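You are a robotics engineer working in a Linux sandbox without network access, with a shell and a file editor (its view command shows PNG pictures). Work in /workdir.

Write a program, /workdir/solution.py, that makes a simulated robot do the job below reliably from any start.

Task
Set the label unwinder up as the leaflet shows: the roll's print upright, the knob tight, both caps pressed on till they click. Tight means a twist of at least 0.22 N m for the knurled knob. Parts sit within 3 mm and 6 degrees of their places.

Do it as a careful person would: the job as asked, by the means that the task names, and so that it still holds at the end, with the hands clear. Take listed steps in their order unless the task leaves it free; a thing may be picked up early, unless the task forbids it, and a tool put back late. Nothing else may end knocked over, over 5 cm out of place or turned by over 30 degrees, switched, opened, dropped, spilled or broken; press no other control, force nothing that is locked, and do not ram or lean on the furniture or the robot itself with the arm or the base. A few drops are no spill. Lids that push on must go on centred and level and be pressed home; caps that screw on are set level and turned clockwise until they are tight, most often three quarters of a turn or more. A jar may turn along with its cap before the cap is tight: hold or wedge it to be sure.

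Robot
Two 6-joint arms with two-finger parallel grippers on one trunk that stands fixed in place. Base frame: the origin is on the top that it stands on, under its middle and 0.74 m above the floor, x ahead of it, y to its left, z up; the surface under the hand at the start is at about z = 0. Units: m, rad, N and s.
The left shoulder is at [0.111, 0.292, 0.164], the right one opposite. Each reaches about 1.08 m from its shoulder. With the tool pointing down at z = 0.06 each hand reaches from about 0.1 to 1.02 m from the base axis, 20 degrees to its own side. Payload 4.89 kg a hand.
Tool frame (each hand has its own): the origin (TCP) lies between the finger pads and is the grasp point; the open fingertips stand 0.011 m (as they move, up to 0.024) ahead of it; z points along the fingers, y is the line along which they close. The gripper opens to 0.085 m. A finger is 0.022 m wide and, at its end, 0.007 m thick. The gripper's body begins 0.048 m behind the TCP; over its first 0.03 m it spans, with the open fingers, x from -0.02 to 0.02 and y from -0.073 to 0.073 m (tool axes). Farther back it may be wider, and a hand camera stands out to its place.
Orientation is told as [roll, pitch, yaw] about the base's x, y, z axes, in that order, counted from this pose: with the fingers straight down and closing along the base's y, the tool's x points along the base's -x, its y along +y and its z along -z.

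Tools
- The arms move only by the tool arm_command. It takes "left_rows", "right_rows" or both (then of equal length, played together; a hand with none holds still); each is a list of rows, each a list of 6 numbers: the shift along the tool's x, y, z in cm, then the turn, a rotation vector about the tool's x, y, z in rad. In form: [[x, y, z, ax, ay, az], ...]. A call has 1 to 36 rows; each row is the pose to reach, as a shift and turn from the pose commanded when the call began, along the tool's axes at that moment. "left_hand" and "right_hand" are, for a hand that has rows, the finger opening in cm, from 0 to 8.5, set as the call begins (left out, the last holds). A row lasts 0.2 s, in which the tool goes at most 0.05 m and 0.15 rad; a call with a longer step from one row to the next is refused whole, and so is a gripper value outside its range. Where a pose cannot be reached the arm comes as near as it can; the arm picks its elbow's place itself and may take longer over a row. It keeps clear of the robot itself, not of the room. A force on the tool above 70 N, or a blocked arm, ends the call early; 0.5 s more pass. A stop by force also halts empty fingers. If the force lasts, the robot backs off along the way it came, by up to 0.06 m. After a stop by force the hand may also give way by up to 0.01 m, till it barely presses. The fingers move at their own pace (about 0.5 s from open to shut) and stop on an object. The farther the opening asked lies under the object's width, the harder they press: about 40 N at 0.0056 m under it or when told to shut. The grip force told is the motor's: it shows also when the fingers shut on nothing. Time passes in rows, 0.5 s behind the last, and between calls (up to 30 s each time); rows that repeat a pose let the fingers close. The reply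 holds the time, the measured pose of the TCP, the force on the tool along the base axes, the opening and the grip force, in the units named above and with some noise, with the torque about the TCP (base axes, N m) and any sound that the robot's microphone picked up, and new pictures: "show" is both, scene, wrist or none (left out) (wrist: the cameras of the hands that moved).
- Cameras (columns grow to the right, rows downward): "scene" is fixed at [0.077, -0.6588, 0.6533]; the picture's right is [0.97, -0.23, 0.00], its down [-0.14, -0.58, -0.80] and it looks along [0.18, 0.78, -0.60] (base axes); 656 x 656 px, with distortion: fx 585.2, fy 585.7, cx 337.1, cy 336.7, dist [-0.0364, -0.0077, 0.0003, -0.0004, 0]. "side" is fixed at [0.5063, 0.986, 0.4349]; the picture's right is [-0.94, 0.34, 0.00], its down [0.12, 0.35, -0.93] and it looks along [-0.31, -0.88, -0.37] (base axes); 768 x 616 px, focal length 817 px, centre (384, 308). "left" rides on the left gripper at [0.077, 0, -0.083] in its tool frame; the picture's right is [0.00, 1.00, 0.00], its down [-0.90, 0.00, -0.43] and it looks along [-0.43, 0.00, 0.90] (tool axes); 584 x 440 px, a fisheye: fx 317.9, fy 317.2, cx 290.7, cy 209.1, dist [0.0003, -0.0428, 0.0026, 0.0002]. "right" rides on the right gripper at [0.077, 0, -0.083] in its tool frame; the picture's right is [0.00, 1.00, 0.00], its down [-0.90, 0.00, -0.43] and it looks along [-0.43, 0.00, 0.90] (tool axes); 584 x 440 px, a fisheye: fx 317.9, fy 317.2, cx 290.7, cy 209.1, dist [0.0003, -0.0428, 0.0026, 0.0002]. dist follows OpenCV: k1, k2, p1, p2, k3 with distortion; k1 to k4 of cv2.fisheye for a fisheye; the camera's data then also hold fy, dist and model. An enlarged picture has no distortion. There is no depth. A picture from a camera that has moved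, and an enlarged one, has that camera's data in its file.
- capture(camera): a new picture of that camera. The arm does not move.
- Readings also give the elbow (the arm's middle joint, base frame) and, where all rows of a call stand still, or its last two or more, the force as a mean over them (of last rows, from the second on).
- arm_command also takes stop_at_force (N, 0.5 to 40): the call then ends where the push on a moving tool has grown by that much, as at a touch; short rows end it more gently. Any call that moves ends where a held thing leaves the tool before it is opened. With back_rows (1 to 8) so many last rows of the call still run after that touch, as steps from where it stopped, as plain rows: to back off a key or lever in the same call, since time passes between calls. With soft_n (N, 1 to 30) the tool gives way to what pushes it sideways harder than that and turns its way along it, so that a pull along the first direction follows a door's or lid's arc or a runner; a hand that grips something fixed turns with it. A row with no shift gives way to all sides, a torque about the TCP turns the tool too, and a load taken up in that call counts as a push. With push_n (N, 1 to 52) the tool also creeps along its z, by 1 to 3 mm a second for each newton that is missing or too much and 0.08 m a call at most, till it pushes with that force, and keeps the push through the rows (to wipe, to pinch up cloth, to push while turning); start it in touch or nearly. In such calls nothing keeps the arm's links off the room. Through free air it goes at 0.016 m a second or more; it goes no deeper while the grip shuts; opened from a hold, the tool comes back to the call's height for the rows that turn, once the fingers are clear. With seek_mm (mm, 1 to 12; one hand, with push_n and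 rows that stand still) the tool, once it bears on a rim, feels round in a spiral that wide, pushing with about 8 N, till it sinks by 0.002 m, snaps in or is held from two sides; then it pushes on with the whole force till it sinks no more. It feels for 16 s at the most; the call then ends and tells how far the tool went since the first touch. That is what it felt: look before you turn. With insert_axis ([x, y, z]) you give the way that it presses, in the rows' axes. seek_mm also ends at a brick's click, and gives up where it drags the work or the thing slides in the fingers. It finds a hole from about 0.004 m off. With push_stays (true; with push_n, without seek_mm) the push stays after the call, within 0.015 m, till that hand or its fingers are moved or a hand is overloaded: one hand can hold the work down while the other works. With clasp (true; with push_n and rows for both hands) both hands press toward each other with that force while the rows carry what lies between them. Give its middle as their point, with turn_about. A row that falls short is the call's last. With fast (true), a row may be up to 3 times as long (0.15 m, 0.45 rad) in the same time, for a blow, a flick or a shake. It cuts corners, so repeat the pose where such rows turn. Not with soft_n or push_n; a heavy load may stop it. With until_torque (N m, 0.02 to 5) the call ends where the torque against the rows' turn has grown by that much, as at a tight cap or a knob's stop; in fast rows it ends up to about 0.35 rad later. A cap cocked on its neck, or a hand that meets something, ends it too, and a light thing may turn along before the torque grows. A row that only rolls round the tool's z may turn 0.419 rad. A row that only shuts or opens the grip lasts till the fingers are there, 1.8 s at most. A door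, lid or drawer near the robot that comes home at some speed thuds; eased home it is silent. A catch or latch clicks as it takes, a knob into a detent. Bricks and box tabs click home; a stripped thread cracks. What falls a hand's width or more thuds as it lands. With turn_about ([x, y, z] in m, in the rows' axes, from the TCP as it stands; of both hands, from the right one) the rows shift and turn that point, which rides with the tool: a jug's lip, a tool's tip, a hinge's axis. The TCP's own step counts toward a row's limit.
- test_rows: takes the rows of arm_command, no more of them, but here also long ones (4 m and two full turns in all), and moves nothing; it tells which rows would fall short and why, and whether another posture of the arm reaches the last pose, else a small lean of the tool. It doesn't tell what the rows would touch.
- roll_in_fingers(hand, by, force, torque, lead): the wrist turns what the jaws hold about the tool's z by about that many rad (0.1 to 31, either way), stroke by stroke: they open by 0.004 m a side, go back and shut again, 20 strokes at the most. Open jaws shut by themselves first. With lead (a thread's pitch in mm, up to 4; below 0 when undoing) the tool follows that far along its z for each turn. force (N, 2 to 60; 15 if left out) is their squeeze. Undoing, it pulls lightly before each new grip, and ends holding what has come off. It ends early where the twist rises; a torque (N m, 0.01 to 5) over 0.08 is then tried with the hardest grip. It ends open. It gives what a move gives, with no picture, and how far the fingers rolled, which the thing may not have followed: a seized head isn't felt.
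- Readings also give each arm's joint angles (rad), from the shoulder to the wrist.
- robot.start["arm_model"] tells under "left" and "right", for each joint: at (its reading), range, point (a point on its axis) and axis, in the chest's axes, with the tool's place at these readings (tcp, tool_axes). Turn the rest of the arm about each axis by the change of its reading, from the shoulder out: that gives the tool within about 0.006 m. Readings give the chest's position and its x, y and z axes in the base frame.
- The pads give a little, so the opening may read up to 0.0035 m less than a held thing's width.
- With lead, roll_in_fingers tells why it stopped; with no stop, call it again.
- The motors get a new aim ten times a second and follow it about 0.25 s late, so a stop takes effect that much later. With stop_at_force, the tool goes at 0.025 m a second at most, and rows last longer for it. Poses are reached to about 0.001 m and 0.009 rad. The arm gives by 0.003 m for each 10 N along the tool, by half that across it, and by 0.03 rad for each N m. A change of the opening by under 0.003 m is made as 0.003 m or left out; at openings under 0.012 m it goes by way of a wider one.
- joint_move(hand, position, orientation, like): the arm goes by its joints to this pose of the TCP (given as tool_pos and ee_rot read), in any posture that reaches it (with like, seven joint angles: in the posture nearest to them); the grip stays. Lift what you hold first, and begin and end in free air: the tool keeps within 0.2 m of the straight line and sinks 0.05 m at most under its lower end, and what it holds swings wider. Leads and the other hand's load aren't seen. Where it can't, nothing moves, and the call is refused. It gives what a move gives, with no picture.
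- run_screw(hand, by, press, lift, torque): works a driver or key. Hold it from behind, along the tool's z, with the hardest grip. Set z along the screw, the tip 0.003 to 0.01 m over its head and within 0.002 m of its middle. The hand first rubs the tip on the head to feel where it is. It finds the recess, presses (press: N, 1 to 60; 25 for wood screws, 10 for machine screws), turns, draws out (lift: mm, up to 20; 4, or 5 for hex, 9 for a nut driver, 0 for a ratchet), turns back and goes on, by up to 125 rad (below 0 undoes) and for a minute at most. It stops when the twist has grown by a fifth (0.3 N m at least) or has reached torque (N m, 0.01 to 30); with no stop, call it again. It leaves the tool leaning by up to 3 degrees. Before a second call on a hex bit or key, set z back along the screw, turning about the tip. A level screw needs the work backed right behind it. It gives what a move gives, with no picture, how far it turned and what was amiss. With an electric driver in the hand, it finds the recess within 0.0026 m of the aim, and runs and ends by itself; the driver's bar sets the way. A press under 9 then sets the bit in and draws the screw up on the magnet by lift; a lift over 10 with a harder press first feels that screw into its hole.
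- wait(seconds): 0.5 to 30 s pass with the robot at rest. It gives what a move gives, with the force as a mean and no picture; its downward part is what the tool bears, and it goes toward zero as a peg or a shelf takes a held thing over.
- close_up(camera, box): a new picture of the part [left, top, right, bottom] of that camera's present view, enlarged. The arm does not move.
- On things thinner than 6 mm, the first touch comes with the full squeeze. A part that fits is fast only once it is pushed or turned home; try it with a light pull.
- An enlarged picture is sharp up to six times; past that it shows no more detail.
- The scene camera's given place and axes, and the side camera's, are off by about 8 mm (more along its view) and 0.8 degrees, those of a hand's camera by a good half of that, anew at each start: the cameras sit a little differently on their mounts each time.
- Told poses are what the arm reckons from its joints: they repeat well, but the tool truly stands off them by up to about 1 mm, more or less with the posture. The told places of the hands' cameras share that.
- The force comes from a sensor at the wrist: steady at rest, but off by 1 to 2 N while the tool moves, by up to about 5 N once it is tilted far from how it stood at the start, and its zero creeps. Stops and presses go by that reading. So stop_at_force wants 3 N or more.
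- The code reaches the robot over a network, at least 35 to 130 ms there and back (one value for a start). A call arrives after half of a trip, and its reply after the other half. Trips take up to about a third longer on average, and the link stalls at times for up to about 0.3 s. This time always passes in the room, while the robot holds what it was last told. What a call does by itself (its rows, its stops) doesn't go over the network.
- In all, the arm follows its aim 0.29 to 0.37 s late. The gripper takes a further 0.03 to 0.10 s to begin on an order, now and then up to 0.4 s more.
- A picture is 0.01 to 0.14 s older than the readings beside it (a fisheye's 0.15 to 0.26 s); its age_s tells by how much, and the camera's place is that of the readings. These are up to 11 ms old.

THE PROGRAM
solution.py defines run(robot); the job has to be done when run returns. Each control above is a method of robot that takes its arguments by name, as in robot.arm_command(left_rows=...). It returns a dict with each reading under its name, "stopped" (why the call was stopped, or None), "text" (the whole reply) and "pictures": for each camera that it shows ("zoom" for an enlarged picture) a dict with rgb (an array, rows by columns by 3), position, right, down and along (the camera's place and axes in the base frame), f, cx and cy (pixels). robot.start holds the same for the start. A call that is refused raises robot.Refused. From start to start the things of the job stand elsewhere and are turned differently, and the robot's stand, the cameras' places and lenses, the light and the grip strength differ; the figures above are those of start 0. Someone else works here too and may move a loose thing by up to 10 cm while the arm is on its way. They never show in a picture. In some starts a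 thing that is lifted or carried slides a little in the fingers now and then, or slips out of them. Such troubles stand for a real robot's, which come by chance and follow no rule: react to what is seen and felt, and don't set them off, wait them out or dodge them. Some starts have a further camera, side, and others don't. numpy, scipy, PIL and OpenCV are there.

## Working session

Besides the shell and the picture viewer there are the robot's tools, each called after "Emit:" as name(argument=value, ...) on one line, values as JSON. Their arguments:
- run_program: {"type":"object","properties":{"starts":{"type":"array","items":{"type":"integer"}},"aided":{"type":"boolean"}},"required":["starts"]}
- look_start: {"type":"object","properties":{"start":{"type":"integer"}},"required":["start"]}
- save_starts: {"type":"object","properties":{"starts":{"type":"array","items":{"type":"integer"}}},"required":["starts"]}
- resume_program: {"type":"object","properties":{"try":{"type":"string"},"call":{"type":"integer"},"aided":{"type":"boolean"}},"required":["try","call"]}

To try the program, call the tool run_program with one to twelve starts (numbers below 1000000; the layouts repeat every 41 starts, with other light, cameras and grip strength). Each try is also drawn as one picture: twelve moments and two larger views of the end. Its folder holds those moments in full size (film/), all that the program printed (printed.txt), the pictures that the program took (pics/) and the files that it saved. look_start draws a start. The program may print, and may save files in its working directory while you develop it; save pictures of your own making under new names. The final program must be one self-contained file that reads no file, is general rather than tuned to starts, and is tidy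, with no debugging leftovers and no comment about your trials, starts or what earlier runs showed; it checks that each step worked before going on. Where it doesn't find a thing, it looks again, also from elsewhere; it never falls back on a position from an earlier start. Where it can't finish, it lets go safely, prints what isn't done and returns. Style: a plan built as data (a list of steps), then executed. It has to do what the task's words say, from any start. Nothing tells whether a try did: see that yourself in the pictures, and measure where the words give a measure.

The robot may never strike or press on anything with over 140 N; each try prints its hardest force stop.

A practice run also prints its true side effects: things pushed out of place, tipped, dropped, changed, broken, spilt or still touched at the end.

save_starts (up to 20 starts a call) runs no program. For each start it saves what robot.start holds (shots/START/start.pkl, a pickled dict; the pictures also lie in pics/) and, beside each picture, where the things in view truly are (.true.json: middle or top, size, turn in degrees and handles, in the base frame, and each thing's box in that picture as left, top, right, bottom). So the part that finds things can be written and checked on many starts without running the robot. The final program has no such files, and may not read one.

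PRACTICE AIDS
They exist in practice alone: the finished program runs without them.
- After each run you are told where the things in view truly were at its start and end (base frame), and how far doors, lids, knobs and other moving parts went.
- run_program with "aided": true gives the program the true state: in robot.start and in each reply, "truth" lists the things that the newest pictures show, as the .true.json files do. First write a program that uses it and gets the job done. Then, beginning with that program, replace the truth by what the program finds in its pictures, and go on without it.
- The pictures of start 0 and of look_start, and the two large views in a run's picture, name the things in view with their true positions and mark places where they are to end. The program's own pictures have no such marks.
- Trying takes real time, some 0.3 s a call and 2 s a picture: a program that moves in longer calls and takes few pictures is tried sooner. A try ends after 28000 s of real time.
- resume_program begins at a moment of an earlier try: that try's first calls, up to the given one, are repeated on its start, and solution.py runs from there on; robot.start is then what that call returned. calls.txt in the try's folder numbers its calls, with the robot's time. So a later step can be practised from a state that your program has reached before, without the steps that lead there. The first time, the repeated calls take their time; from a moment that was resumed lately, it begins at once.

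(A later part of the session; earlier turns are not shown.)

```bash
cd /workdir; mkdir -p dev; cat > dev/sheet.py <<'E'
import pickle,sys,numpy as np,cv2
def sheet(ims,cols,name,w=None):
    h=max(i.shape[0] for i in ims); w=max(i.shape[1] for i in ims)
    rows=(len(ims)+cols-1)//cols
    o=np.zeros((rows*h,cols*w,3),np.uint8)
    for k,i in enumerate(ims):
        o[k//cols*h:k//cols*h+i.shape[0],k%cols*w:k%cols*w+i.shape[1]]=i
    cv2.imwrite(name,o[...,::-1])
if __name__=='__main__':
    cam=sys.argv[1]; ims=[]
    for s in map(int,sys.argv[2:]):
        d=pickle.load(open(f'shots/{s}/start.pkl','rb'))
        if cam in d['pictures']:
            im=d['pictures'][cam]['rgb'].copy(); cv2.putText(im,str(s),(5,25),0,1,(255,255,0),2); ims.append(im)
    sheet(ims,3,'dev/sheet.png')
E
python3 dev/sheet.py scene 1 2 3 4 5 6
python3 - <<'E'
import json,glob,pickle
for s in range(20):
    th={}
    for f in glob.glob(f'shots/{s}/pics/*.true.json'):
        for t in json.load(open(f))['things']:
            th[(t['name'],tuple(t['centre']))]=t
    d=pickle.load(open(f'shots/{s}/start.pkl','rb'))
    print(s, list(d['pictures']), d['left_tool_pos'], d['right_tool_pos'], d['arm_model']['left']['point'][0], d['chest position'])
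    for k in sorted(th): print('   ',k, th[k]['size'], th[k]['yaw'], th[k]['tilt'], [x for x in th[k] if x not in ('name','centre','size','yaw','tilt','foot_top_z','box')])
E
```

```text
0 ['scene', 'right', 'left', 'side'] [0.4751, 0.4396, 0.3186] [0.5577, -0.0613, 0.3141] [0.06, 0.42, 0.0] [-0.0001, 0.0002, 0.1639]
    ('basil label roll', (0.249, 0.262, 0.023)) [0.058, 0.058, 0.046] 13.0 0 []
    ('cover flange', (0.459, 0.399, 0.009)) [0.1, 0.1, 0.018] -129.0 0 []
    ('guide roller', (0.314, -0.133, 0.025)) [0.026, 0.026, 0.05] -171.0 0 []
    ('guide roller', (0.479, 0.079, 0.025)) [0.026, 0.026, 0.05] 1.0 0 []
    ('hub flange', (0.144, 0.11, 0.025)) [0.1, 0.1, 0.05] -95.0 0 []
    ('knurled knob', (0.298, 0.458, 0.009)) [0.034, 0.034, 0.017] -140.0 0 []
    ('leaflet', (0.632, 0.089, 0.133)) [0.42, 0.193, 0.265] -90.0 0 []
    ('peel plate', (0.424, -0.141, 0.036)) [0.06, 0.003, 0.06] -77.0 0 []
    ('plate stand', (0.424, -0.141, 0.008)) [0.07, 0.04, 0.015] -77.0 0 []
    ('retaining cap', (0.199, -0.006, 0.008)) [0.02, 0.02, 0.016] -132.0 0 []
    ('retaining cap', (0.5, -0.201, 0.008)) [0.02, 0.02, 0.016] 179.0 0 []
1 ['scene', 'right', 'left', 'side'] [0.4331, 0.6698, 0.3206] [0.3857, 0.0441, 0.3281] [0.06, 0.42, 0.0] [0.0001, -0.0, 0.164]
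    ('basil label roll', (0.384, 0.348, 0.023)) [0.058, 0.058, 0.046] -122.0 0 []
    ('cover flange', (0.256, 0.334, 0.009)) [0.1, 0.1, 0.018] -152.0 0 []
    ('guide roller', (0.227, -0.148, 0.025)) [0.026, 0.026, 0.05] -160.0 0 []
    ('guide roller', (0.387, 0.008, 0.025)) [0.026, 0.026, 0.05] -82.0 0 []
    ('hub flange', (0.061, 0.21, 0.025)) [0.1, 0.1, 0.05] 46.0 0 []
    ('knurled knob', (0.139, 0.092, 0.009)) [0.034, 0.034, 0.017] 72.0 0 []
    ('leaflet', (0.566, 0.222, 0.133)) [0.42, 0.193, 0.265] -86.0 0 []
    ('peel plate', (0.296, -0.136, 0.036)) [0.06, 0.003, 0.06] -122.0 0 []
    ('plate stand', (0.296, -0.136, 0.008)) [0.07, 0.04, 0.015] -122.0 0 []
    ('retaining cap', (0.106, -0.047, 0.008)) [0.02, 0.02, 0.016] -125.0 0 []
    ('retaining cap', (0.426, -0.235, 0.008)) [0.02, 0.02, 0.016] 46.0 0 []
2 ['scene', 'right', 'left', 'side'] [0.5416, 0.4634, 0.3458] [0.4747, -0.0064, 0.2794] [0.06, 0.42, 0.0] [0.0, -0.0, 0.164]
    ('basil label roll', (0.219, 0.259, 0.023)) [0.058, 0.058, 0.046] -48.0 0 []
    ('cover flange', (0.569, 0.384, 0.009)) [0.1, 0.1, 0.018] -36.0 0 []
    ('guide roller', (0.283, -0.134, 0.025)) [0.026, 0.026, 0.05] -5.0 0 []
    ('guide roller', (0.358, -0.166, 0.025)) [0.026, 0.026, 0.05] 85.0 0 []
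    ('hub flange', (0.136, 0.043, 0.025)) [0.1, 0.1, 0.05] 170.0 0 []
    ('knurled knob', (0.323, 0.326, 0.009)) [0.034, 0.034, 0.017] -65.0 0 []
    ('leaflet', (0.609, 0.053, 0.133)) [0.42, 0.193, 0.265] -88.0 0 []
    ('peel plate', (0.449, -0.189, 0.036)) [0.06, 0.003, 0.06] -98.0 0 []
    ('plate stand', (0.449, -0.189, 0.008)) [0.07, 0.04, 0.015] -98.0 0 []
    ('retaining cap', (0.443, -0.068, 0.008)) [0.02, 0.02, 0.016] 102.0 0 []
    ('retaining cap', (0.467, 0.02, 0.008)) [0.02, 0.02, 0.016] -24.0 0 []
    ('thick roller', (0.31, -0.342, 0.03)) [0.034, 0.124, 0.034] -90.0 11 []
3 ['scene', 'right', 'left', 'side'] [0.5514, 0.4189, 0.3244] [0.4689, -0.0765, 0.3733] [0.06, 0.42, 0.0] [-0.0, 0.0001, 0.164]
    ('basil label roll', (0.199, 0.145, 0.023)) [0.058, 0.058, 0.046] -116.0 0 []
    ('cover flange', (0.331, 0.222, 0.009)) [0.1, 0.1, 0.018] -96.0 0 []
    ('guide roller', (0.272, -0.151, 0.025)) [0.026, 0.026, 0.05] 51.0 0 []
    ('guide roller', (0.313, -0.284, 0.025)) [0.026, 0.026, 0.05] -3.0 0 []
    ('hub flange', (0.114, 0.272, 0.025)) [0.1, 0.1, 0.05] 178.0 0 []
    ('knurled knob', (0.287, 0.422, 0.009)) [0.034, 0.034, 0.017] -72.0 0 []
    ('leaflet', (0.611, 0.127, 0.133)) [0.42, 0.193, 0.265] -93.0 0 []
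    ('peel plate', (0.398, -0.215, 0.036)) [0.06, 0.003, 0.06] -69.0 0 []
    ('plate stand', (0.398, -0.215, 0.008)) [0.07, 0.04, 0.015] -69.0 0 []
    ('retaining cap', (0.208, -0.106, 0.008)) [0.02, 0.02, 0.016] -122.0 0 []
    ('retaining cap', (0.215, -0.258, 0.008)) [0.02, 0.02, 0.016] -23.0 0 []
4 ['scene', 'right', 'left', 'side'] [0.1548, 0.7966, 0.2794] [0.3882, 0.0016, 0.3741] [0.06, 0.42, 0.0] [-0.0, -0.0, 0.164]
    ('basil label roll', (0.185, 0.523, 0.023)) [0.058, 0.058, 0.046] 22.0 0 []
    ('cover flange', (0.438, 0.365, 0.009)) [0.1, 0.1, 0.018] -99.0 0 []
    ('guide roller', (0.203, 0.14, 0.025)) [0.026, 0.026, 0.05] 90.0 0 []
    ('guide roller', (0.377, -0.059, 0.025)) [0.026, 0.026, 0.05] 9.0 0 []
    ('hub flange', (0.205, 0.367, 0.025)) [0.1, 0.1, 0.05] 165.0 0 []
    ('knurled knob', (0.318, 0.452, 0.009)) [0.034, 0.034, 0.017] -11.0 0 []
    ('leaflet', (0.625, 0.239, 0.133)) [0.42, 0.193, 0.265] -90.0 0 []
    ('peel plate', (0.446, -0.046, 0.036)) [0.06, 0.003, 0.06] -121.0 0 []
    ('plate stand', (0.446, -0.046, 0.008)) [0.07, 0.04, 0.015] -121.0 0 []
    ('retaining cap', (0.366, -0.11, 0.008)) [0.02, 0.02, 0.016] -101.0 0 []
    ('retaining cap', (0.54, -0.084, 0.008)) [0.02, 0.02, 0.016] 30.0 0 []
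    ('thick roller', (0.31, -0.242, 0.03)) [0.034, 0.124, 0.034] -90.0 11 []
5 ['scene', 'right', 'left', 'side'] [0.503, 0.2495, 0.3812] [0.5324, -0.1776, 0.3098] [0.06, 0.42, 0.0] [0.0001, 0.0002, 0.164]
    ('basil label roll', (0.469, 0.421, 0.023)) [0.058, 0.058, 0.046] -81.0 0 []
    ('cover flange', (0.275, 0.233, 0.009)) [0.1, 0.1, 0.018] -173.0 0 []
    ('guide roller', (0.204, -0.235, 0.025)) [0.026, 0.026, 0.05] 76.0 0 []
    ('guide roller', (0.328, -0.202, 0.025)) [0.026, 0.026, 0.05] 152.0 0 []
    ('hub flange', (0.085, 0.164, 0.025)) [0.1, 0.1, 0.05] 69.0 0 []
    ('knurled knob', (0.431, -0.031, 0.009)) [0.034, 0.034, 0.017] 136.0 0 []
    ('leaflet', (0.58, 0.123, 0.133)) [0.42, 0.193, 0.265] -89.0 0 []
    ('peel plate', (0.409, -0.187, 0.036)) [0.06, 0.003, 0.06] -72.0 0 []
    ('plate stand', (0.409, -0.187, 0.008)) [0.07, 0.04, 0.015] -72.0 0 []
    ('retaining cap', (0.148, -0.025, 0.008)) [0.02, 0.02, 0.016] -130.0 0 []
    ('retaining cap', (0.286, -0.27, 0.008)) [0.02, 0.02, 0.016] -81.0 0 []
    ('thick roller', (0.26, -0.392, 0.03)) [0.034, 0.124, 0.034] -90.0 11 []
    ('thumb nut', (0.385, -0.465, 0.009)) [0.028, 0.028, 0.017] -90.0 0 []
6 ['scene', 'right', 'left', 'side'] [0.4985, 0.3739, 0.2843] [0.5563, -0.0726, 0.3273] [0.06, 0.42, 0.0] [0.0, 0.0001, 0.1641]
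    ('basil label roll', (0.112, 0.151, 0.023)) [0.058, 0.058, 0.046] -137.0 0 []
    ('cover flange', (0.282, 0.227, 0.009)) [0.1, 0.1, 0.018] -68.0 0 []
    ('guide roller', (0.18, 0.049, 0.025)) [0.026, 0.026, 0.05] -21.0 0 []
    ('guide roller', (0.395, 0.082, 0.025)) [0.026, 0.026, 0.05] 151.0 0 []
    ('hub flange', (0.141, -0.074, 0.025)) [0.1, 0.1, 0.05] -52.0 0 []
    ('knurled knob', (0.388, 0.227, 0.009)) [0.034, 0.034, 0.017] -121.0 0 []
    ('leaflet', (0.565, 0.084, 0.133)) [0.42, 0.193, 0.265] -86.0 0 []
    ('peel plate', (0.288, -0.193, 0.036)) [0.06, 0.003, 0.06] -106.0 0 []
    ('plate stand', (0.288, -0.193, 0.008)) [0.07, 0.04, 0.015] -106.0 0 []
    ('retaining cap', (0.187, -0.196, 0.008)) [0.02, 0.02, 0.016] -56.0 0 []
    ('retaining cap', (0.423, -0.062, 0.008)) [0.02, 0.02, 0.016] 11.0 0 []
7 ['scene', 'right', 'left', 'side'] [0.5864, 0.5396, 0.3083] [0.4672, -0.0858, 0.3821] [0.06, 0.42, 0.0] [0.0, 0.0, 0.164]
    ('basil label roll', (0.465, 0.335, 0.023)) [0.058, 0.058, 0.046] 92.0 0 []
    ('cover flange', (0.454, 0.138, 0.009)) [0.1, 0.1, 0.018] -170.0 0 []
    ('guide roller', (0.081, -0.215, 0.025)) [0.026, 0.026, 0.05] -108.0 0 []
    ('guide roller', (0.136, 0.039, 0.025)) [0.026, 0.026, 0.05] 34.0 0 []
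    ('hub flange', (0.142, 0.149, 0.025)) [0.1, 0.1, 0.05] 124.0 0 []
    ('knurled knob', (0.294, 0.351, 0.009)) [0.034, 0.034, 0.017] -127.0 0 []
    ('leaflet', (0.624, 0.085, 0.133)) [0.42, 0.193, 0.265] -90.0 0 []
    ('peel plate', (0.291, -0.216, 0.036)) [0.06, 0.003, 0.06] -128.0 0 []
    ('plate stand', (0.291, -0.216, 0.008)) [0.07, 0.04, 0.015] -128.0 0 []
    ('retaining cap', (0.213, 0.006, 0.008)) [0.02, 0.02, 0.016] -127.0 0 []
    ('retaining cap', (0.485, 0.025, 0.008)) [0.02, 0.02, 0.016] 73.0 0 []
8 ['scene', 'right', 'left', 'side'] [0.1671, 0.8071, 0.3377] [0.4724, 0.0459, 0.2857] [0.06, 0.42, 0.0] [0.0, 0.0002, 0.1639]
    ('basil label roll', (0.126, 0.755, 0.023)) [0.058, 0.058, 0.046] 0.0 0 []
    ('cover flange', (0.195, 0.426, 0.009)) [0.1, 0.1, 0.018] 170.0 0 []
    ('guide roller', (0.115, 0.281, 0.025)) [0.026, 0.026, 0.05] 150.0 0 []
    ('guide roller', (0.22, 0.227, 0.025)) [0.026, 0.026, 0.05] 82.0 0 []
    ('hub flange', (0.183, 0.615, 0.025)) [0.1, 0.1, 0.05] -120.0 0 []
    ('knurled knob', (0.413, 0.794, 0.009)) [0.034, 0.034, 0.017] 167.0 0 []
    ('peel plate', (0.312, 0.183, 0.036)) [0.06, 0.003, 0.06] -76.0 0 []
    ('retaining cap', (0.444, 0.301, 0.008)) [0.02, 0.02, 0.016] 166.0 0 []
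    ('retaining cap', (0.447, 0.429, 0.008)) [0.02, 0.02, 0.016] 73.0 0 []
    ('roller rack', (0.31, -0.03, 0.017)) [0.22, 0.12, 0.034] -90.0 0 []
    ('thick roller', (0.31, 0.058, 0.03)) [0.034, 0.124, 0.034] -90.0 11 []
    ('thickest roller', (0.31, -0.058, 0.03)) [0.04, 0.124, 0.04] -90.0 11 []
    ('thin roller', (0.31, -0.116, 0.03)) [0.028, 0.124, 0.028] -90.0 11 []
    ('thinnest roller', (0.31, 0.0, 0.03)) [0.022, 0.124, 0.022] -90.0 11 []
    ('thumb nut', (0.435, -0.095, 0.009)) [0.028, 0.028, 0.017] -90.0 0 []
    ('thumb nut', (0.435, -0.015, 0.009)) [0.028, 0.028, 0.017] -90.0 0 []
9 ['scene', 'right', 'left', 'side'] [0.3297, 0.746, 0.3614] [0.3872, 0.0348, 0.3338] [0.06, 0.42, 0.0] [0.0002, 0.0002, 0.1641]
    ('basil label roll', (0.208, 0.304, 0.023)) [0.058, 0.058, 0.046] -114.0 0 []
    ('cover flange', (0.384, 0.277, 0.009)) [0.1, 0.1, 0.018] -106.0 0 []
    ('guide roller', (0.209, 0.067, 0.025)) [0.026, 0.026, 0.05] -135.0 0 []
    ('guide roller', (0.31, -0.141, 0.025)) [0.026, 0.026, 0.05] -69.0 0 []
    ('hub flange', (0.413, 0.434, 0.025)) [0.1, 0.1, 0.05] -21.0 0 []
    ('knurled knob', (0.29, 0.41, 0.009)) [0.034, 0.034, 0.017] 102.0 0 []
    ('leaflet', (0.618, 0.078, 0.133)) [0.42, 0.193, 0.265] -88.0 0 []
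    ('peel plate', (0.469, -0.162, 0.036)) [0.06, 0.003, 0.06] -98.0 0 []
    ('plate stand', (0.469, -0.162, 0.008)) [0.07, 0.04, 0.015] -98.0 0 []
    ('retaining cap', (0.364, -0.237, 0.008)) [0.02, 0.02, 0.016] 21.0 0 []
    ('retaining cap', (0.399, -0.13, 0.008)) [0.02, 0.02, 0.016] 160.0 0 []
10 ['scene', 'right', 'left', 'side'] [0.5195, 0.4771, 0.377] [0.468, -0.0783, 0.3492] [0.06, 0.42, 0.0] [-0.0001, -0.0002, 0.164]
    ('basil label roll', (0.163, 0.196, 0.023)) [0.058, 0.058, 0.046] -91.0 0 []
    ('cover flange', (0.363, 0.282, 0.009)) [0.1, 0.1, 0.018] -146.0 0 []
    ('guide roller', (0.103, -0.187, 0.025)) [0.026, 0.026, 0.05] 52.0 0 []
    ('guide roller', (0.407, -0.163, 0.025)) [0.026, 0.026, 0.05] -16.0 0 []
    ('hub flange', (0.133, -0.09, 0.025)) [0.1, 0.1, 0.05] 102.0 0 []
    ('knurled knob', (0.202, 0.395, 0.009)) [0.034, 0.034, 0.017] -155.0 0 []
    ('leaflet', (0.556, 0.051, 0.133)) [0.42, 0.193, 0.265] -90.0 0 []
    ('peel plate', (0.333, -0.204, 0.036)) [0.06, 0.003, 0.06] -101.0 0 []
    ('plate stand', (0.333, -0.204, 0.008)) [0.07, 0.04, 0.015] -101.0 0 []
    ('retaining cap', (0.195, -0.188, 0.008)) [0.02, 0.02, 0.016] -155.0 0 []
    ('retaining cap', (0.411, 0.056, 0.008)) [0.02, 0.02, 0.016] -100.0 0 []
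11 ['scene', 'right', 'left', 'side'] [0.4512, 0.5411, 0.3646] [0.3843, 0.0567, 0.2992] [0.06, 0.42, 0.0] [-0.0001, 0.0, 0.1639]
    ('basil label roll', (0.337, 0.221, 0.023)) [0.058, 0.058, 0.046] -105.0 0 []
    ('cover flange', (0.403, 0.361, 0.009)) [0.1, 0.1, 0.018] 164.0 0 []
    ('guide roller', (0.043, -0.077, 0.025)) [0.026, 0.026, 0.05] 172.0 0 []
    ('guide roller', (0.129, -0.069, 0.025)) [0.026, 0.026, 0.05] 32.0 0 []
    ('hub flange', (0.146, 0.258, 0.025)) [0.1, 0.1, 0.05] 147.0 0 []
    ('knurled knob', (0.262, 0.361, 0.009)) [0.034, 0.034, 0.017] -130.0 0 []
    ('leaflet', (0.56, 0.067, 0.133)) [0.42, 0.193, 0.265] -88.0 0 []
    ('peel plate', (0.376, -0.189, 0.036)) [0.06, 0.003, 0.06] -119.0 0 []
    ('plate stand', (0.376, -0.189, 0.008)) [0.07, 0.04, 0.015] -119.0 0 []
    ('retaining cap', (0.279, -0.179, 0.008)) [0.02, 0.02, 0.016] -140.0 0 []
    ('retaining cap', (0.412, -0.082, 0.008)) [0.02, 0.02, 0.016] -51.0 0 []
12 ['scene', 'right', 'left', 'side'] [0.4657, 0.3137, 0.3564] [0.4729, -0.0416, 0.3768] [0.06, 0.42, 0.0] [-0.0, -0.0, 0.1638]
    ('basil label roll', (0.067, 0.17, 0.023)) [0.058, 0.058, 0.046] -30.0 0 []
    ('cover flange', (0.298, 0.414, 0.009)) [0.1, 0.1, 0.018] -166.0 0 []
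    ('guide roller', (0.181, -0.062, 0.025)) [0.026, 0.026, 0.05] -1.0 0 []
    ('guide roller', (0.202, -0.257, 0.025)) [0.026, 0.026, 0.05] -169.0 0 []
    ('hub flange', (0.243, 0.264, 0.025)) [0.1, 0.1, 0.05] -82.0 0 []
    ('knurled knob', (0.096, 0.075, 0.009)) [0.034, 0.034, 0.017] -77.0 0 []
    ('leaflet', (0.528, 0.034, 0.133)) [0.42, 0.193, 0.265] -79.0 0 []
    ('peel plate', (0.412, -0.263, 0.036)) [0.06, 0.003, 0.06] -78.0 0 []
    ('plate stand', (0.412, -0.263, 0.008)) [0.07, 0.04, 0.015] -78.0 0 []
    ('retaining cap', (0.077, 0.001, 0.008)) [0.02, 0.02, 0.016] 104.0 0 []
    ('retaining cap', (0.231, -0.202, 0.008)) [0.02, 0.02, 0.016] 12.0 0 []
13 ['scene', 'right', 'left', 'side'] [0.3752, 0.5017, 0.3645] [0.4746, 0.0135, 0.3284] [0.06, 0.42, 0.0] [-0.0, -0.0001, 0.1642]
    ('basil label roll', (0.102, 0.261, 0.023)) [0.058, 0.058, 0.046] 100.0 0 []
    ('cover flange', (0.387, 0.416, 0.009)) [0.1, 0.1, 0.018] 101.0 0 []
    ('guide roller', (0.174, -0.04, 0.025)) [0.026, 0.026, 0.05] 171.0 0 []
    ('guide roller', (0.47, -0.145, 0.025)) [0.026, 0.026, 0.05] -169.0 0 []
    ('hub flange', (0.323, 0.254, 0.025)) [0.1, 0.1, 0.05] -68.0 0 []
    ('knurled knob', (0.279, 0.354, 0.009)) [0.034, 0.034, 0.017] 172.0 0 []
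    ('leaflet', (0.545, 0.117, 0.133)) [0.42, 0.193, 0.265] -87.0 0 []
    ('peel plate', (0.284, -0.242, 0.036)) [0.06, 0.003, 0.06] -76.0 0 []
    ('retaining cap', (0.137, 0.141, 0.008)) [0.02, 0.02, 0.016] 99.0 0 []
    ('retaining cap', (0.409, -0.043, 0.008)) [0.02, 0.02, 0.016] -77.0 0 []
14 ['scene', 'right', 'left', 'side'] [0.6705, 0.4418, 0.2992] [0.5404, -0.1514, 0.2795] [0.06, 0.42, 0.0] [-0.0, 0.0, 0.164]
    ('basil label roll', (0.111, 0.186, 0.023)) [0.058, 0.058, 0.046] 13.0 0 []
    ('cover flange', (0.352, 0.309, 0.009)) [0.1, 0.1, 0.018] 64.0 0 []
    ('guide roller', (0.186, -0.168, 0.025)) [0.026, 0.026, 0.05] -33.0 0 []
    ('guide roller', (0.336, -0.149, 0.025)) [0.026, 0.026, 0.05] -117.0 0 []
    ('hub flange', (0.144, 0.031, 0.025)) [0.1, 0.1, 0.05] -67.0 0 []
    ('knurled knob', (0.203, 0.152, 0.009)) [0.034, 0.034, 0.017] -104.0 0 []
    ('leaflet', (0.559, 0.104, 0.133)) [0.42, 0.193, 0.265] -91.0 0 []
    ('peel plate', (0.446, -0.21, 0.036)) [0.06, 0.003, 0.06] -81.0 0 []
    ('plate stand', (0.446, -0.21, 0.008)) [0.07, 0.04, 0.015] -81.0 0 []
    ('retaining cap', (0.339, -0.22, 0.008)) [0.02, 0.02, 0.016] 176.0 0 []
    ('retaining cap', (0.4, -0.117, 0.008)) [0.02, 0.02, 0.016] 55.0 0 []
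    ('thick roller', (0.31, -0.342, 0.03)) [0.034, 0.124, 0.034] -90.0 11 []
    ('thinnest roller', (0.31, -0.4, 0.03)) [0.022, 0.124, 0.022] -90.0 11 []
    ('thumb nut', (0.435, -0.495, 0.009)) [0.028, 0.028, 0.017] -90.0 0 []
    ('thumb nut', (0.435, -0.415, 0.009)) [0.028, 0.028, 0.017] -90.0 0 []
15 ['scene', 'right', 'left', 'side'] [0.3505, 0.8966, 0.3633] [0.3882, 0.0117, 0.3805] [0.06, 0.42, 0.0] [-0.0001, 0.0001, 0.164]
    ('basil label roll', (0.24, 0.597, 0.023)) [0.058, 0.058, 0.046] -22.0 0 []
    ('cover flange', (0.173, 0.73, 0.009)) [0.1, 0.1, 0.018] -154.0 0 []
    ('guide roller', (0.128, 0.231, 0.025)) [0.026, 0.026, 0.05] -11.0 0 []
    ('guide roller', (0.286, 0.024, 0.025)) [0.026, 0.026, 0.05] -79.0 0 []
    ('hub flange', (0.362, 0.55, 0.025)) [0.1, 0.1, 0.05] 34.0 0 []
    ('knurled knob', (0.278, 0.743, 0.009)) [0.034, 0.034, 0.017] 159.0 0 []
    ('peel plate', (0.348, 0.102, 0.036)) [0.06, 0.003, 0.06] -102.0 0 []
    ('plate stand', (0.348, 0.102, 0.008)) [0.07, 0.04, 0.015] -102.0 0 []
    ('retaining cap', (0.14, 0.314, 0.008)) [0.02, 0.02, 0.016] -2.0 0 []
    ('retaining cap', (0.407, 0.226, 0.008)) [0.02, 0.02, 0.016] -150.0 0 []
    ('roller rack', (0.26, -0.18, 0.017)) [0.22, 0.12, 0.034] -90.0 0 []
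    ('thick roller', (0.26, -0.092, 0.03)) [0.034, 0.124, 0.034] -90.0 11 []
    ('thickest roller', (0.26, -0.208, 0.03)) [0.04, 0.124, 0.04] -90.0 11 []
    ('thinnest roller', (0.26, -0.15, 0.03)) [0.022, 0.124, 0.022] -90.0 11 []
    ('thumb nut', (0.385, -0.165, 0.009)) [0.028, 0.028, 0.017] -90.0 0 []
16 ['scene', 'right', 'left', 'side'] [0.6547, 0.3345, 0.3197] [0.5357, -0.1675, 0.3403] [0.06, 0.42, 0.0] [-0.0001, 0.0, 0.1642]
    ('basil label roll', (0.127, 0.224, 0.023)) [0.058, 0.058, 0.046] 53.0 0 []
    ('cover flange', (0.315, 0.282, 0.009)) [0.1, 0.1, 0.018] -21.0 0 []
    ('guide roller', (0.216, -0.193, 0.025)) [0.026, 0.026, 0.05] 105.0 0 []
    ('guide roller', (0.461, -0.23, 0.025)) [0.026, 0.026, 0.05] -57.0 0 []
    ('hub flange', (0.168, 0.034, 0.025)) [0.1, 0.1, 0.05] -160.0 0 []
    ('knurled knob', (0.486, 0.323, 0.009)) [0.034, 0.034, 0.017] -121.0 0 []
    ('leaflet', (0.632, 0.16, 0.133)) [0.42, 0.193, 0.265] -90.0 0 []
    ('peel plate', (0.456, -0.068, 0.036)) [0.06, 0.003, 0.06] -107.0 0 []
    ('plate stand', (0.456, -0.068, 0.008)) [0.07, 0.04, 0.015] -107.0 0 []
    ('retaining cap', (0.258, -0.241, 0.008)) [0.02, 0.02, 0.016] -86.0 0 []
    ('retaining cap', (0.422, 0.07, 0.008)) [0.02, 0.02, 0.016] -108.0 0 []
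    ('thick roller', (0.31, -0.342, 0.03)) [0.034, 0.124, 0.034] -90.0 11 []
    ('thinnest roller', (0.31, -0.4, 0.03)) [0.022, 0.124, 0.022] -90.0 11 []
    ('thumb nut', (0.435, -0.415, 0.009)) [0.028, 0.028, 0.017] -90.0 0 []
17 ['scene', 'right', 'left', 'side'] [0.6247, 0.4133, 0.3504] [0.548, -0.1207, 0.2833] [0.06, 0.42, 0.0] [0.0, -0.0001, 0.1641]
    ('basil label roll', (0.227, 0.28, 0.023)) [0.058, 0.058, 0.046] 126.0 0 []
    ('cover flange', (0.46, 0.28, 0.009)) [0.1, 0.1, 0.018] -92.0 0 []
    ('guide roller', (0.181, -0.053, 0.025)) [0.026, 0.026, 0.05] 105.0 0 []
    ('guide roller', (0.333, -0.177, 0.025)) [0.026, 0.026, 0.05] -57.0 0 []
    ('hub flange', (0.16, 0.088, 0.025)) [0.1, 0.1, 0.05] -113.0 0 []
    ('knurled knob', (0.312, 0.394, 0.009)) [0.034, 0.034, 0.017] -40.0 0 []
    ('leaflet', (0.575, -0.049, 0.133)) [0.42, 0.193, 0.265] -79.0 0 []
    ('peel plate', (0.397, -0.135, 0.036)) [0.06, 0.003, 0.06] -79.0 0 []
    ('plate stand', (0.397, -0.135, 0.008)) [0.07, 0.04, 0.015] -79.0 0 []
    ('retaining cap', (0.245, -0.135, 0.008)) [0.02, 0.02, 0.016] -19.0 0 []
    ('retaining cap', (0.331, -0.126, 0.008)) [0.02, 0.02, 0.016] -20.0 0 []
    ('thick roller', (0.31, -0.342, 0.03)) [0.034, 0.124, 0.034] -90.0 11 []
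    ('thinnest roller', (0.31, -0.4, 0.03)) [0.022, 0.124, 0.022] -90.0 11 []
    ('thumb nut', (0.435, -0.415, 0.009)) [0.028, 0.028, 0.017] -90.0 0 []
18 ['scene', 'right', 'left', 'side'] [0.5532, 0.4741, 0.3059] [0.5602, -0.0249, 0.3296] [0.06, 0.42, 0.0] [0.0001, -0.0, 0.1641]
    ('basil label roll', (0.313, 0.432, 0.023)) [0.058, 0.058, 0.046] -165.0 0 []
    ('cover flange', (0.398, 0.267, 0.009)) [0.1, 0.1, 0.018] -103.0 0 []
    ('guide roller', (0.296, -0.141, 0.025)) [0.026, 0.026, 0.05] -87.0 0 []
    ('guide roller', (0.385, -0.005, 0.025)) [0.026, 0.026, 0.05] -137.0 0 []
    ('hub flange', (0.14, 0.09, 0.025)) [0.1, 0.1, 0.05] -120.0 0 []
    ('knurled knob', (0.12, 0.285, 0.009)) [0.034, 0.034, 0.017] 111.0 0 []
    ('leaflet', (0.576, 0.073, 0.133)) [0.42, 0.193, 0.265] -91.0 0 []
    ('peel plate', (0.309, -0.233, 0.036)) [0.06, 0.003, 0.06] -106.0 0 []
    ('retaining cap', (0.397, -0.113, 0.008)) [0.02, 0.02, 0.016] -57.0 0 []
    ('retaining cap', (0.405, 0.151, 0.008)) [0.02, 0.02, 0.016] -156.0 0 []
19 ['scene', 'right', 'left', 'side'] [0.5444, 0.3935, 0.2877] [0.5583, -0.0523, 0.3173] [0.06, 0.42, 0.0] [0.0002, -0.0001, 0.1638]
    ('basil label roll', (0.281, 0.407, 0.023)) [0.058, 0.058, 0.046] -80.0 0 []
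    ('cover flange', (0.372, 0.267, 0.009)) [0.1, 0.1, 0.018] -170.0 0 []
    ('guide roller', (0.095, -0.109, 0.025)) [0.026, 0.026, 0.05] -149.0 0 []
    ('guide roller', (0.255, -0.18, 0.025)) [0.026, 0.026, 0.05] -171.0 0 []
    ('hub flange', (0.197, 0.238, 0.025)) [0.1, 0.1, 0.05] 104.0 0 []
    ('knurled knob', (0.05, 0.204, 0.009)) [0.034, 0.034, 0.017] -105.0 0 []
    ('leaflet', (0.55, 0.1, 0.133)) [0.42, 0.193, 0.265] -89.0 0 []
    ('peel plate', (0.41, -0.22, 0.036)) [0.06, 0.003, 0.06] -90.0 0 []
    ('plate stand', (0.41, -0.22, 0.008)) [0.07, 0.04, 0.015] -90.0 0 []
    ('retaining cap', (0.137, -0.026, 0.008)) [0.02, 0.02, 0.016] -116.0 0 []
    ('retaining cap', (0.407, -0.025, 0.008)) [0.02, 0.02, 0.016] 62.0 0 []
```

View /workdir/dev/sheet.png

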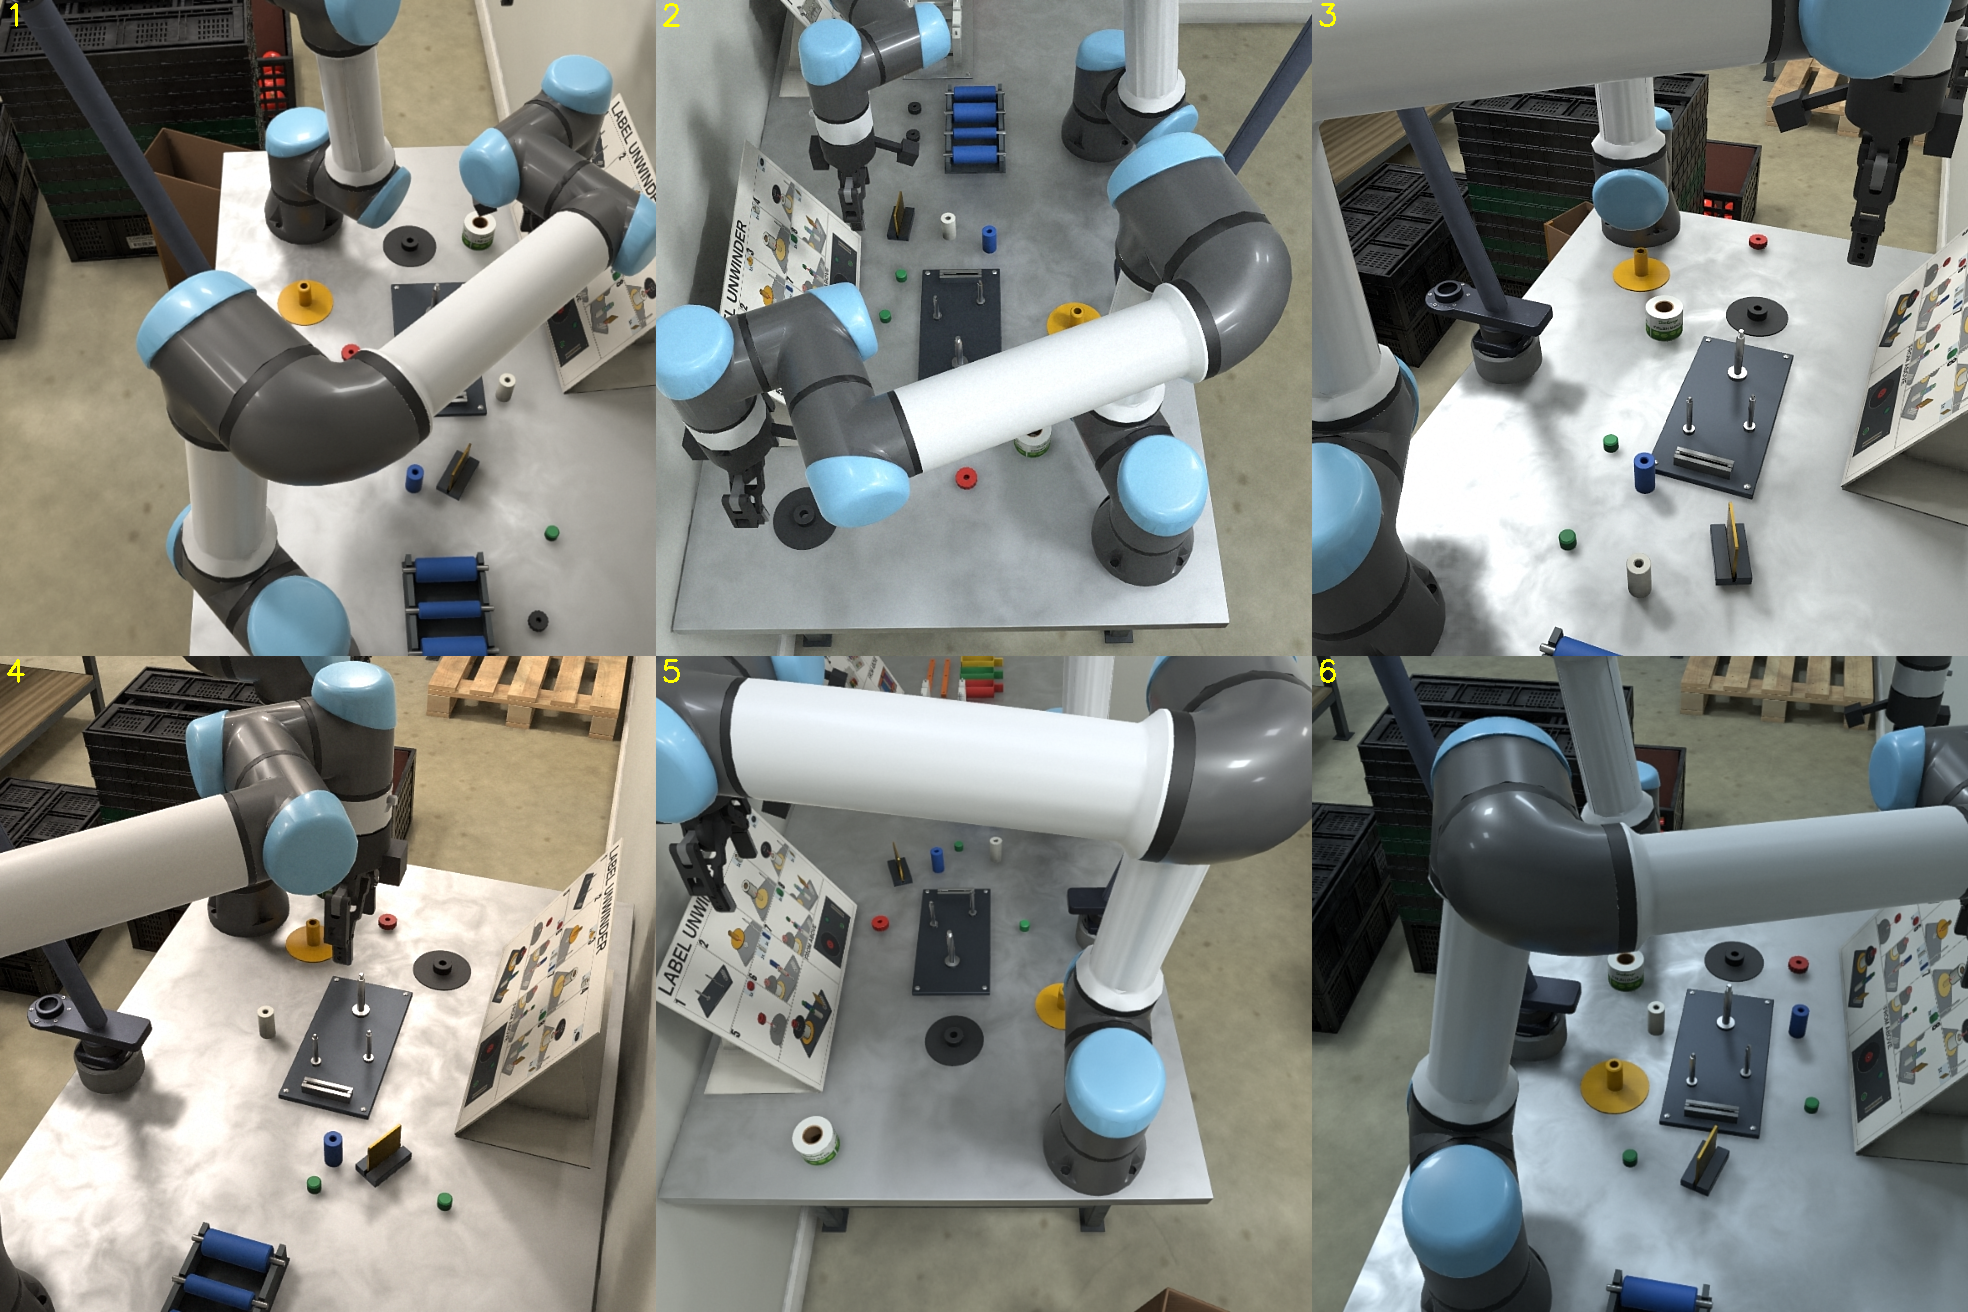

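```bash
cd /workdir; cat > solution.py <<'E'
import numpy as np, cv2, pickle
from scipy.spatial.transform import Rotation as Rot
R0=np.diag([-1.,1,-1])
def pose(r,h): return np.array(r[h+'_tool_pos']), Rot.from_euler('xyz',r[h+'_ee_rot']).as_matrix()@R0
def move(robot,r,h,p,R):
    p0,Ra=pose(r,h)
    d=Ra.T@(p-p0); w=Rot.from_matrix(Ra.T@R).as_rotvec()
    n=int(max(np.linalg.norm(d)/.045,np.linalg.norm(w)/.14))+1
    rows=[list(np.r_[d*100,w]*(i+1)/n) for i in range(n)]
    rows+= [rows[-1]]*2
    return robot.arm_command(**{h+'_rows':rows})
def run(robot):
    r=robot.start
    print(r.keys()); print(r['truth'])
    z=robot.close_up(camera='right',box=[200,100,584,400])
    print(z['text'], {k:(v if k!='rgb' else v.shape) for k,v in z['pictures']['zoom'].items()})
    p,R=pose(r,'left')
    r=move(robot,r,'left',np.array([.3,.6,.35]),R)
    R=Rot.from_euler('xyz',[0,-0.45,0]).as_matrix()@R0
    r=move(robot,r,'right',np.array([.46,.089,.30]),R)
    print(r['text'])
    c=robot.capture(camera='right')
    print(c['text'])
    z=robot.close_up(camera='right',box=[100,0,484,290])
    print(z['text'], {k:(v if k!='rgb' else v.shape) for k,v in z['pictures']['zoom'].items()})
    z=robot.close_up(camera='right',box=[100,0,292,144])
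    z=robot.close_up(camera='right',box=[292,0,484,144])
    z=robot.close_up(camera='right',box=[100,120,292,264])
    z=robot.close_up(camera='right',box=[292,120,484,264])
    print(z['text'], {k:(v if k!='rgb' else v.shape) for k,v in z['pictures']['zoom'].items()})
E
```

```text
(no output)
```

Emit:
run_program(starts=[0], aided=true)

```text
start 0: the program ran to its end; ended at 5 s after 9 calls; force stops 0; side effects: none; picture: runs/003_start0/film.png
truly, at the start (base frame, m): hub flange middle [0.144, 0.11, 0.025], turned -95.0 degrees; basil label roll middle [0.249, 0.262, 0.023], turned 13.0 degrees; cover flange middle [0.459, 0.399, 0.009], turned -129.0 degrees; guide roller middle [0.314, -0.133, 0.025], turned -171.0 degrees; guide roller middle [0.479, 0.079, 0.025], turned 1.0 degrees; peel plate middle [0.424, -0.141, 0.036], turned -77.0 degrees; knurled knob middle [0.298, 0.458, 0.009], turned -140.0 degrees; retaining cap middle [0.199, -0.006, 0.008], turned -132.0 degrees; retaining cap middle [0.5, -0.201, 0.008], turned 179.0 degrees; leaflet middle [0.632, 0.089, 0.133], turned -90.0 degrees; plate stand middle [0.424, -0.141, 0.008], turned -77.0 degrees
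truly, at the end (base frame, m): hub flange middle [0.144, 0.11, 0.025], turned -95.0 degrees; basil label roll middle [0.249, 0.262, 0.023], turned 13.0 degrees; cover flange middle [0.459, 0.399, 0.009], turned -129.0 degrees; guide roller middle [0.314, -0.133, 0.025], turned -171.0 degrees; guide roller middle [0.479, 0.079, 0.025], turned 1.0 degrees; peel plate middle [0.424, -0.141, 0.036], turned -77.0 degrees; knurled knob middle [0.298, 0.458, 0.009], turned -140.0 degrees; retaining cap middle [0.199, -0.006, 0.008], turned -132.0 degrees; retaining cap middle [0.5, -0.201, 0.008], turned 179.0 degrees; leaflet middle [0.632, 0.089, 0.133], turned -90.0 degrees; plate stand middle [0.424, -0.141, 0.008], turned -77.0 degrees
0.006, 0.066]}, {'name': 'knurled knob', 'centre': [0.298, 0.458, 0.009], 'size': [0.034, 0.034, 0.017], 'yaw': -140.0, 'tilt': 0, 'foot_top_z': [0.0, 0.017]}, {'name': 'retaining cap', 'centre': [0.199, -0.006, 0.008], 'size': [0.02, 0.02, 0.016], 'yaw': -132.0, 'tilt': 0, 'foot_top_z': [0.0, 0.016]}, {'name': 'retaining cap', 'centre': [0.5, -0.201, 0.008], 'size': [0.02, 0.02, 0.016], 'yaw': 179.0, 'tilt': 0, 'foot_top_z': [0.0, 0.016]}, {'name': 'leaflet', 'centre': [0.632, 0.089, 0.133], 'size': [0.42, 0.193, 0.265], 'yaw': -90.0, 'tilt': 0, 'foot_top_z': [0.0, 0.265]}, {'name': 'plate stand', 'centre': [0.424, -0.141, 0.008], 'size': [0.07, 0.04, 0.015], 'yaw': -77.0, 'tilt': 0, 'foot_top_z': [0.0, 0.015]}]
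0.67 times; it has an f, cx and cy of its own {'position': array([ 0.4802, -0.061 ,  0.3976]), 'right': array([-2.2e-03,  1.0e+00,  2.0e-04]), 'down': array([0.9023, 0.0019, 0.4311]), 'along': array([ 0.4311,  0.0011, -0.9023]), 'f': 214.1, 'cx': 124.6, 'cy': 124.6, 'age_s': 0.247, 'rgb': (584, 584, 3)}
time: 4.2
left_tool_pos: [0.2998, 0.5996, 0.3503]
left_ee_rot: [-0.002, 0.0, 0.0]
left_contact_force: [0.4, 0.0, 0.1]
left_mean force: [0.47, 0.0, 0.01]
left_wrist_torque: [0.0, 0.07, 0.0]
left_width: 0.0853
left_grasp_force: 0.0
left_joint angles: [-1.107, -0.539, 0.0, 1.948, 1.407, 1.571, -1.107]
left_elbow: [-0.0309, 0.2211, 0.5289]
right_tool_pos: [0.4592, 0.089, 0.3004]
right_ee_rot: [-0.002, -0.448, -0.002]
right_contact_force: [-0.2, -1.2, 3.1]
right_mean force: [-0.29, -0.95, 3.1]
right_wrist_torque: [0.2, 0.14, 0.1]
right_width: 0.0853
right_grasp_force: 0.0
right_joint angles: [0.817, 0.229, 0.0, 1.574, 2.121, 1.894, 0.768]
right_elbow: [0.121, -0.3449, 0.5778]
right joints allow a turn about the tool's z of: [2.269, -3.665]
chest position: [-0.0001, 0.0002, 0.1639]
chest axes: [[1.0, 0.0, 0.0], [0.0, 1.0, 0.0], [0.0, 0.0, 1.0]]
taken
1.03 times; it has an f, cx and cy of its own {'position': array([0.3532, 0.0899, 0.3423]), 'right': array([ 8.0e-04,  1.0e+00, -1.1e-03]), 'down': array([6.268e-01, 4.000e-04, 7.791e-01]), 'along': array([ 0.7791, -0.0013, -0.6268]), 'f': 328.9, 'cx': 288.8, 'cy': 401.9, 'age_s': 0.224, 'rgb': (584, 584, 3)}
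2.54 times; it has an f, cx and cy of its own {'position': array([0.3533, 0.0898, 0.3423]), 'right': array([ 7.e-04,  1.e+00, -1.e-03]), 'down': array([6.27e-01, 4.00e-04, 7.79e-01]), 'along': array([ 0.779 , -0.0012, -0.627 ]), 'f': 807.4, 'cx': -3.4, 'cy': 345.7, 'age_s': 0.246, 'rgb': (584, 584, 3)}
```

```bash
cd /workdir; ls runs/003_start0 runs/003_start0/pics; cat runs/003_start0/calls.txt; python3 -c "
import sys; sys.path.insert(0,'dev')
from sheet import sheet
import cv2,glob
fs=sorted(glob.glob('runs/003_start0/pics/*zoom*.png'))
print(fs)
sheet([cv2.imread(f)[::-1,::-1,::-1] for f in fs[1:]][::-1],3,'dev/sheet.png')"
```

```text
runs/003_start0:
calls.txt
film
film.png
pics
printed.txt
solution.py

runs/003_start0/pics:
000_left.json
000_left.png
000_right.json
000_right.png
000_scene.json
000_scene.png
000_side.json
000_side.png
001_zoom.json
001_zoom.png
004_right.json
004_right.png
005_zoom.json
005_zoom.png
006_zoom.json
006_zoom.png
007_zoom.json
007_zoom.png
008_zoom.json
008_zoom.png
009_zoom.json
009_zoom.png
1 0.1 s close_up
2 2.4 s arm_command
3 4.2 s arm_command
4 4.3 s capture
5 4.4 s close_up
6 4.4 s close_up
7 4.5 s close_up
8 4.6 s close_up
9 4.7 s close_up
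['runs/003_start0/pics/001_zoom.png', 'runs/003_start0/pics/005_zoom.png', 'runs/003_start0/pics/006_zoom.png', 'runs/003_start0/pics/007_zoom.png', 'runs/003_start0/pics/008_zoom.png', 'runs/003_start0/pics/009_zoom.png']
```

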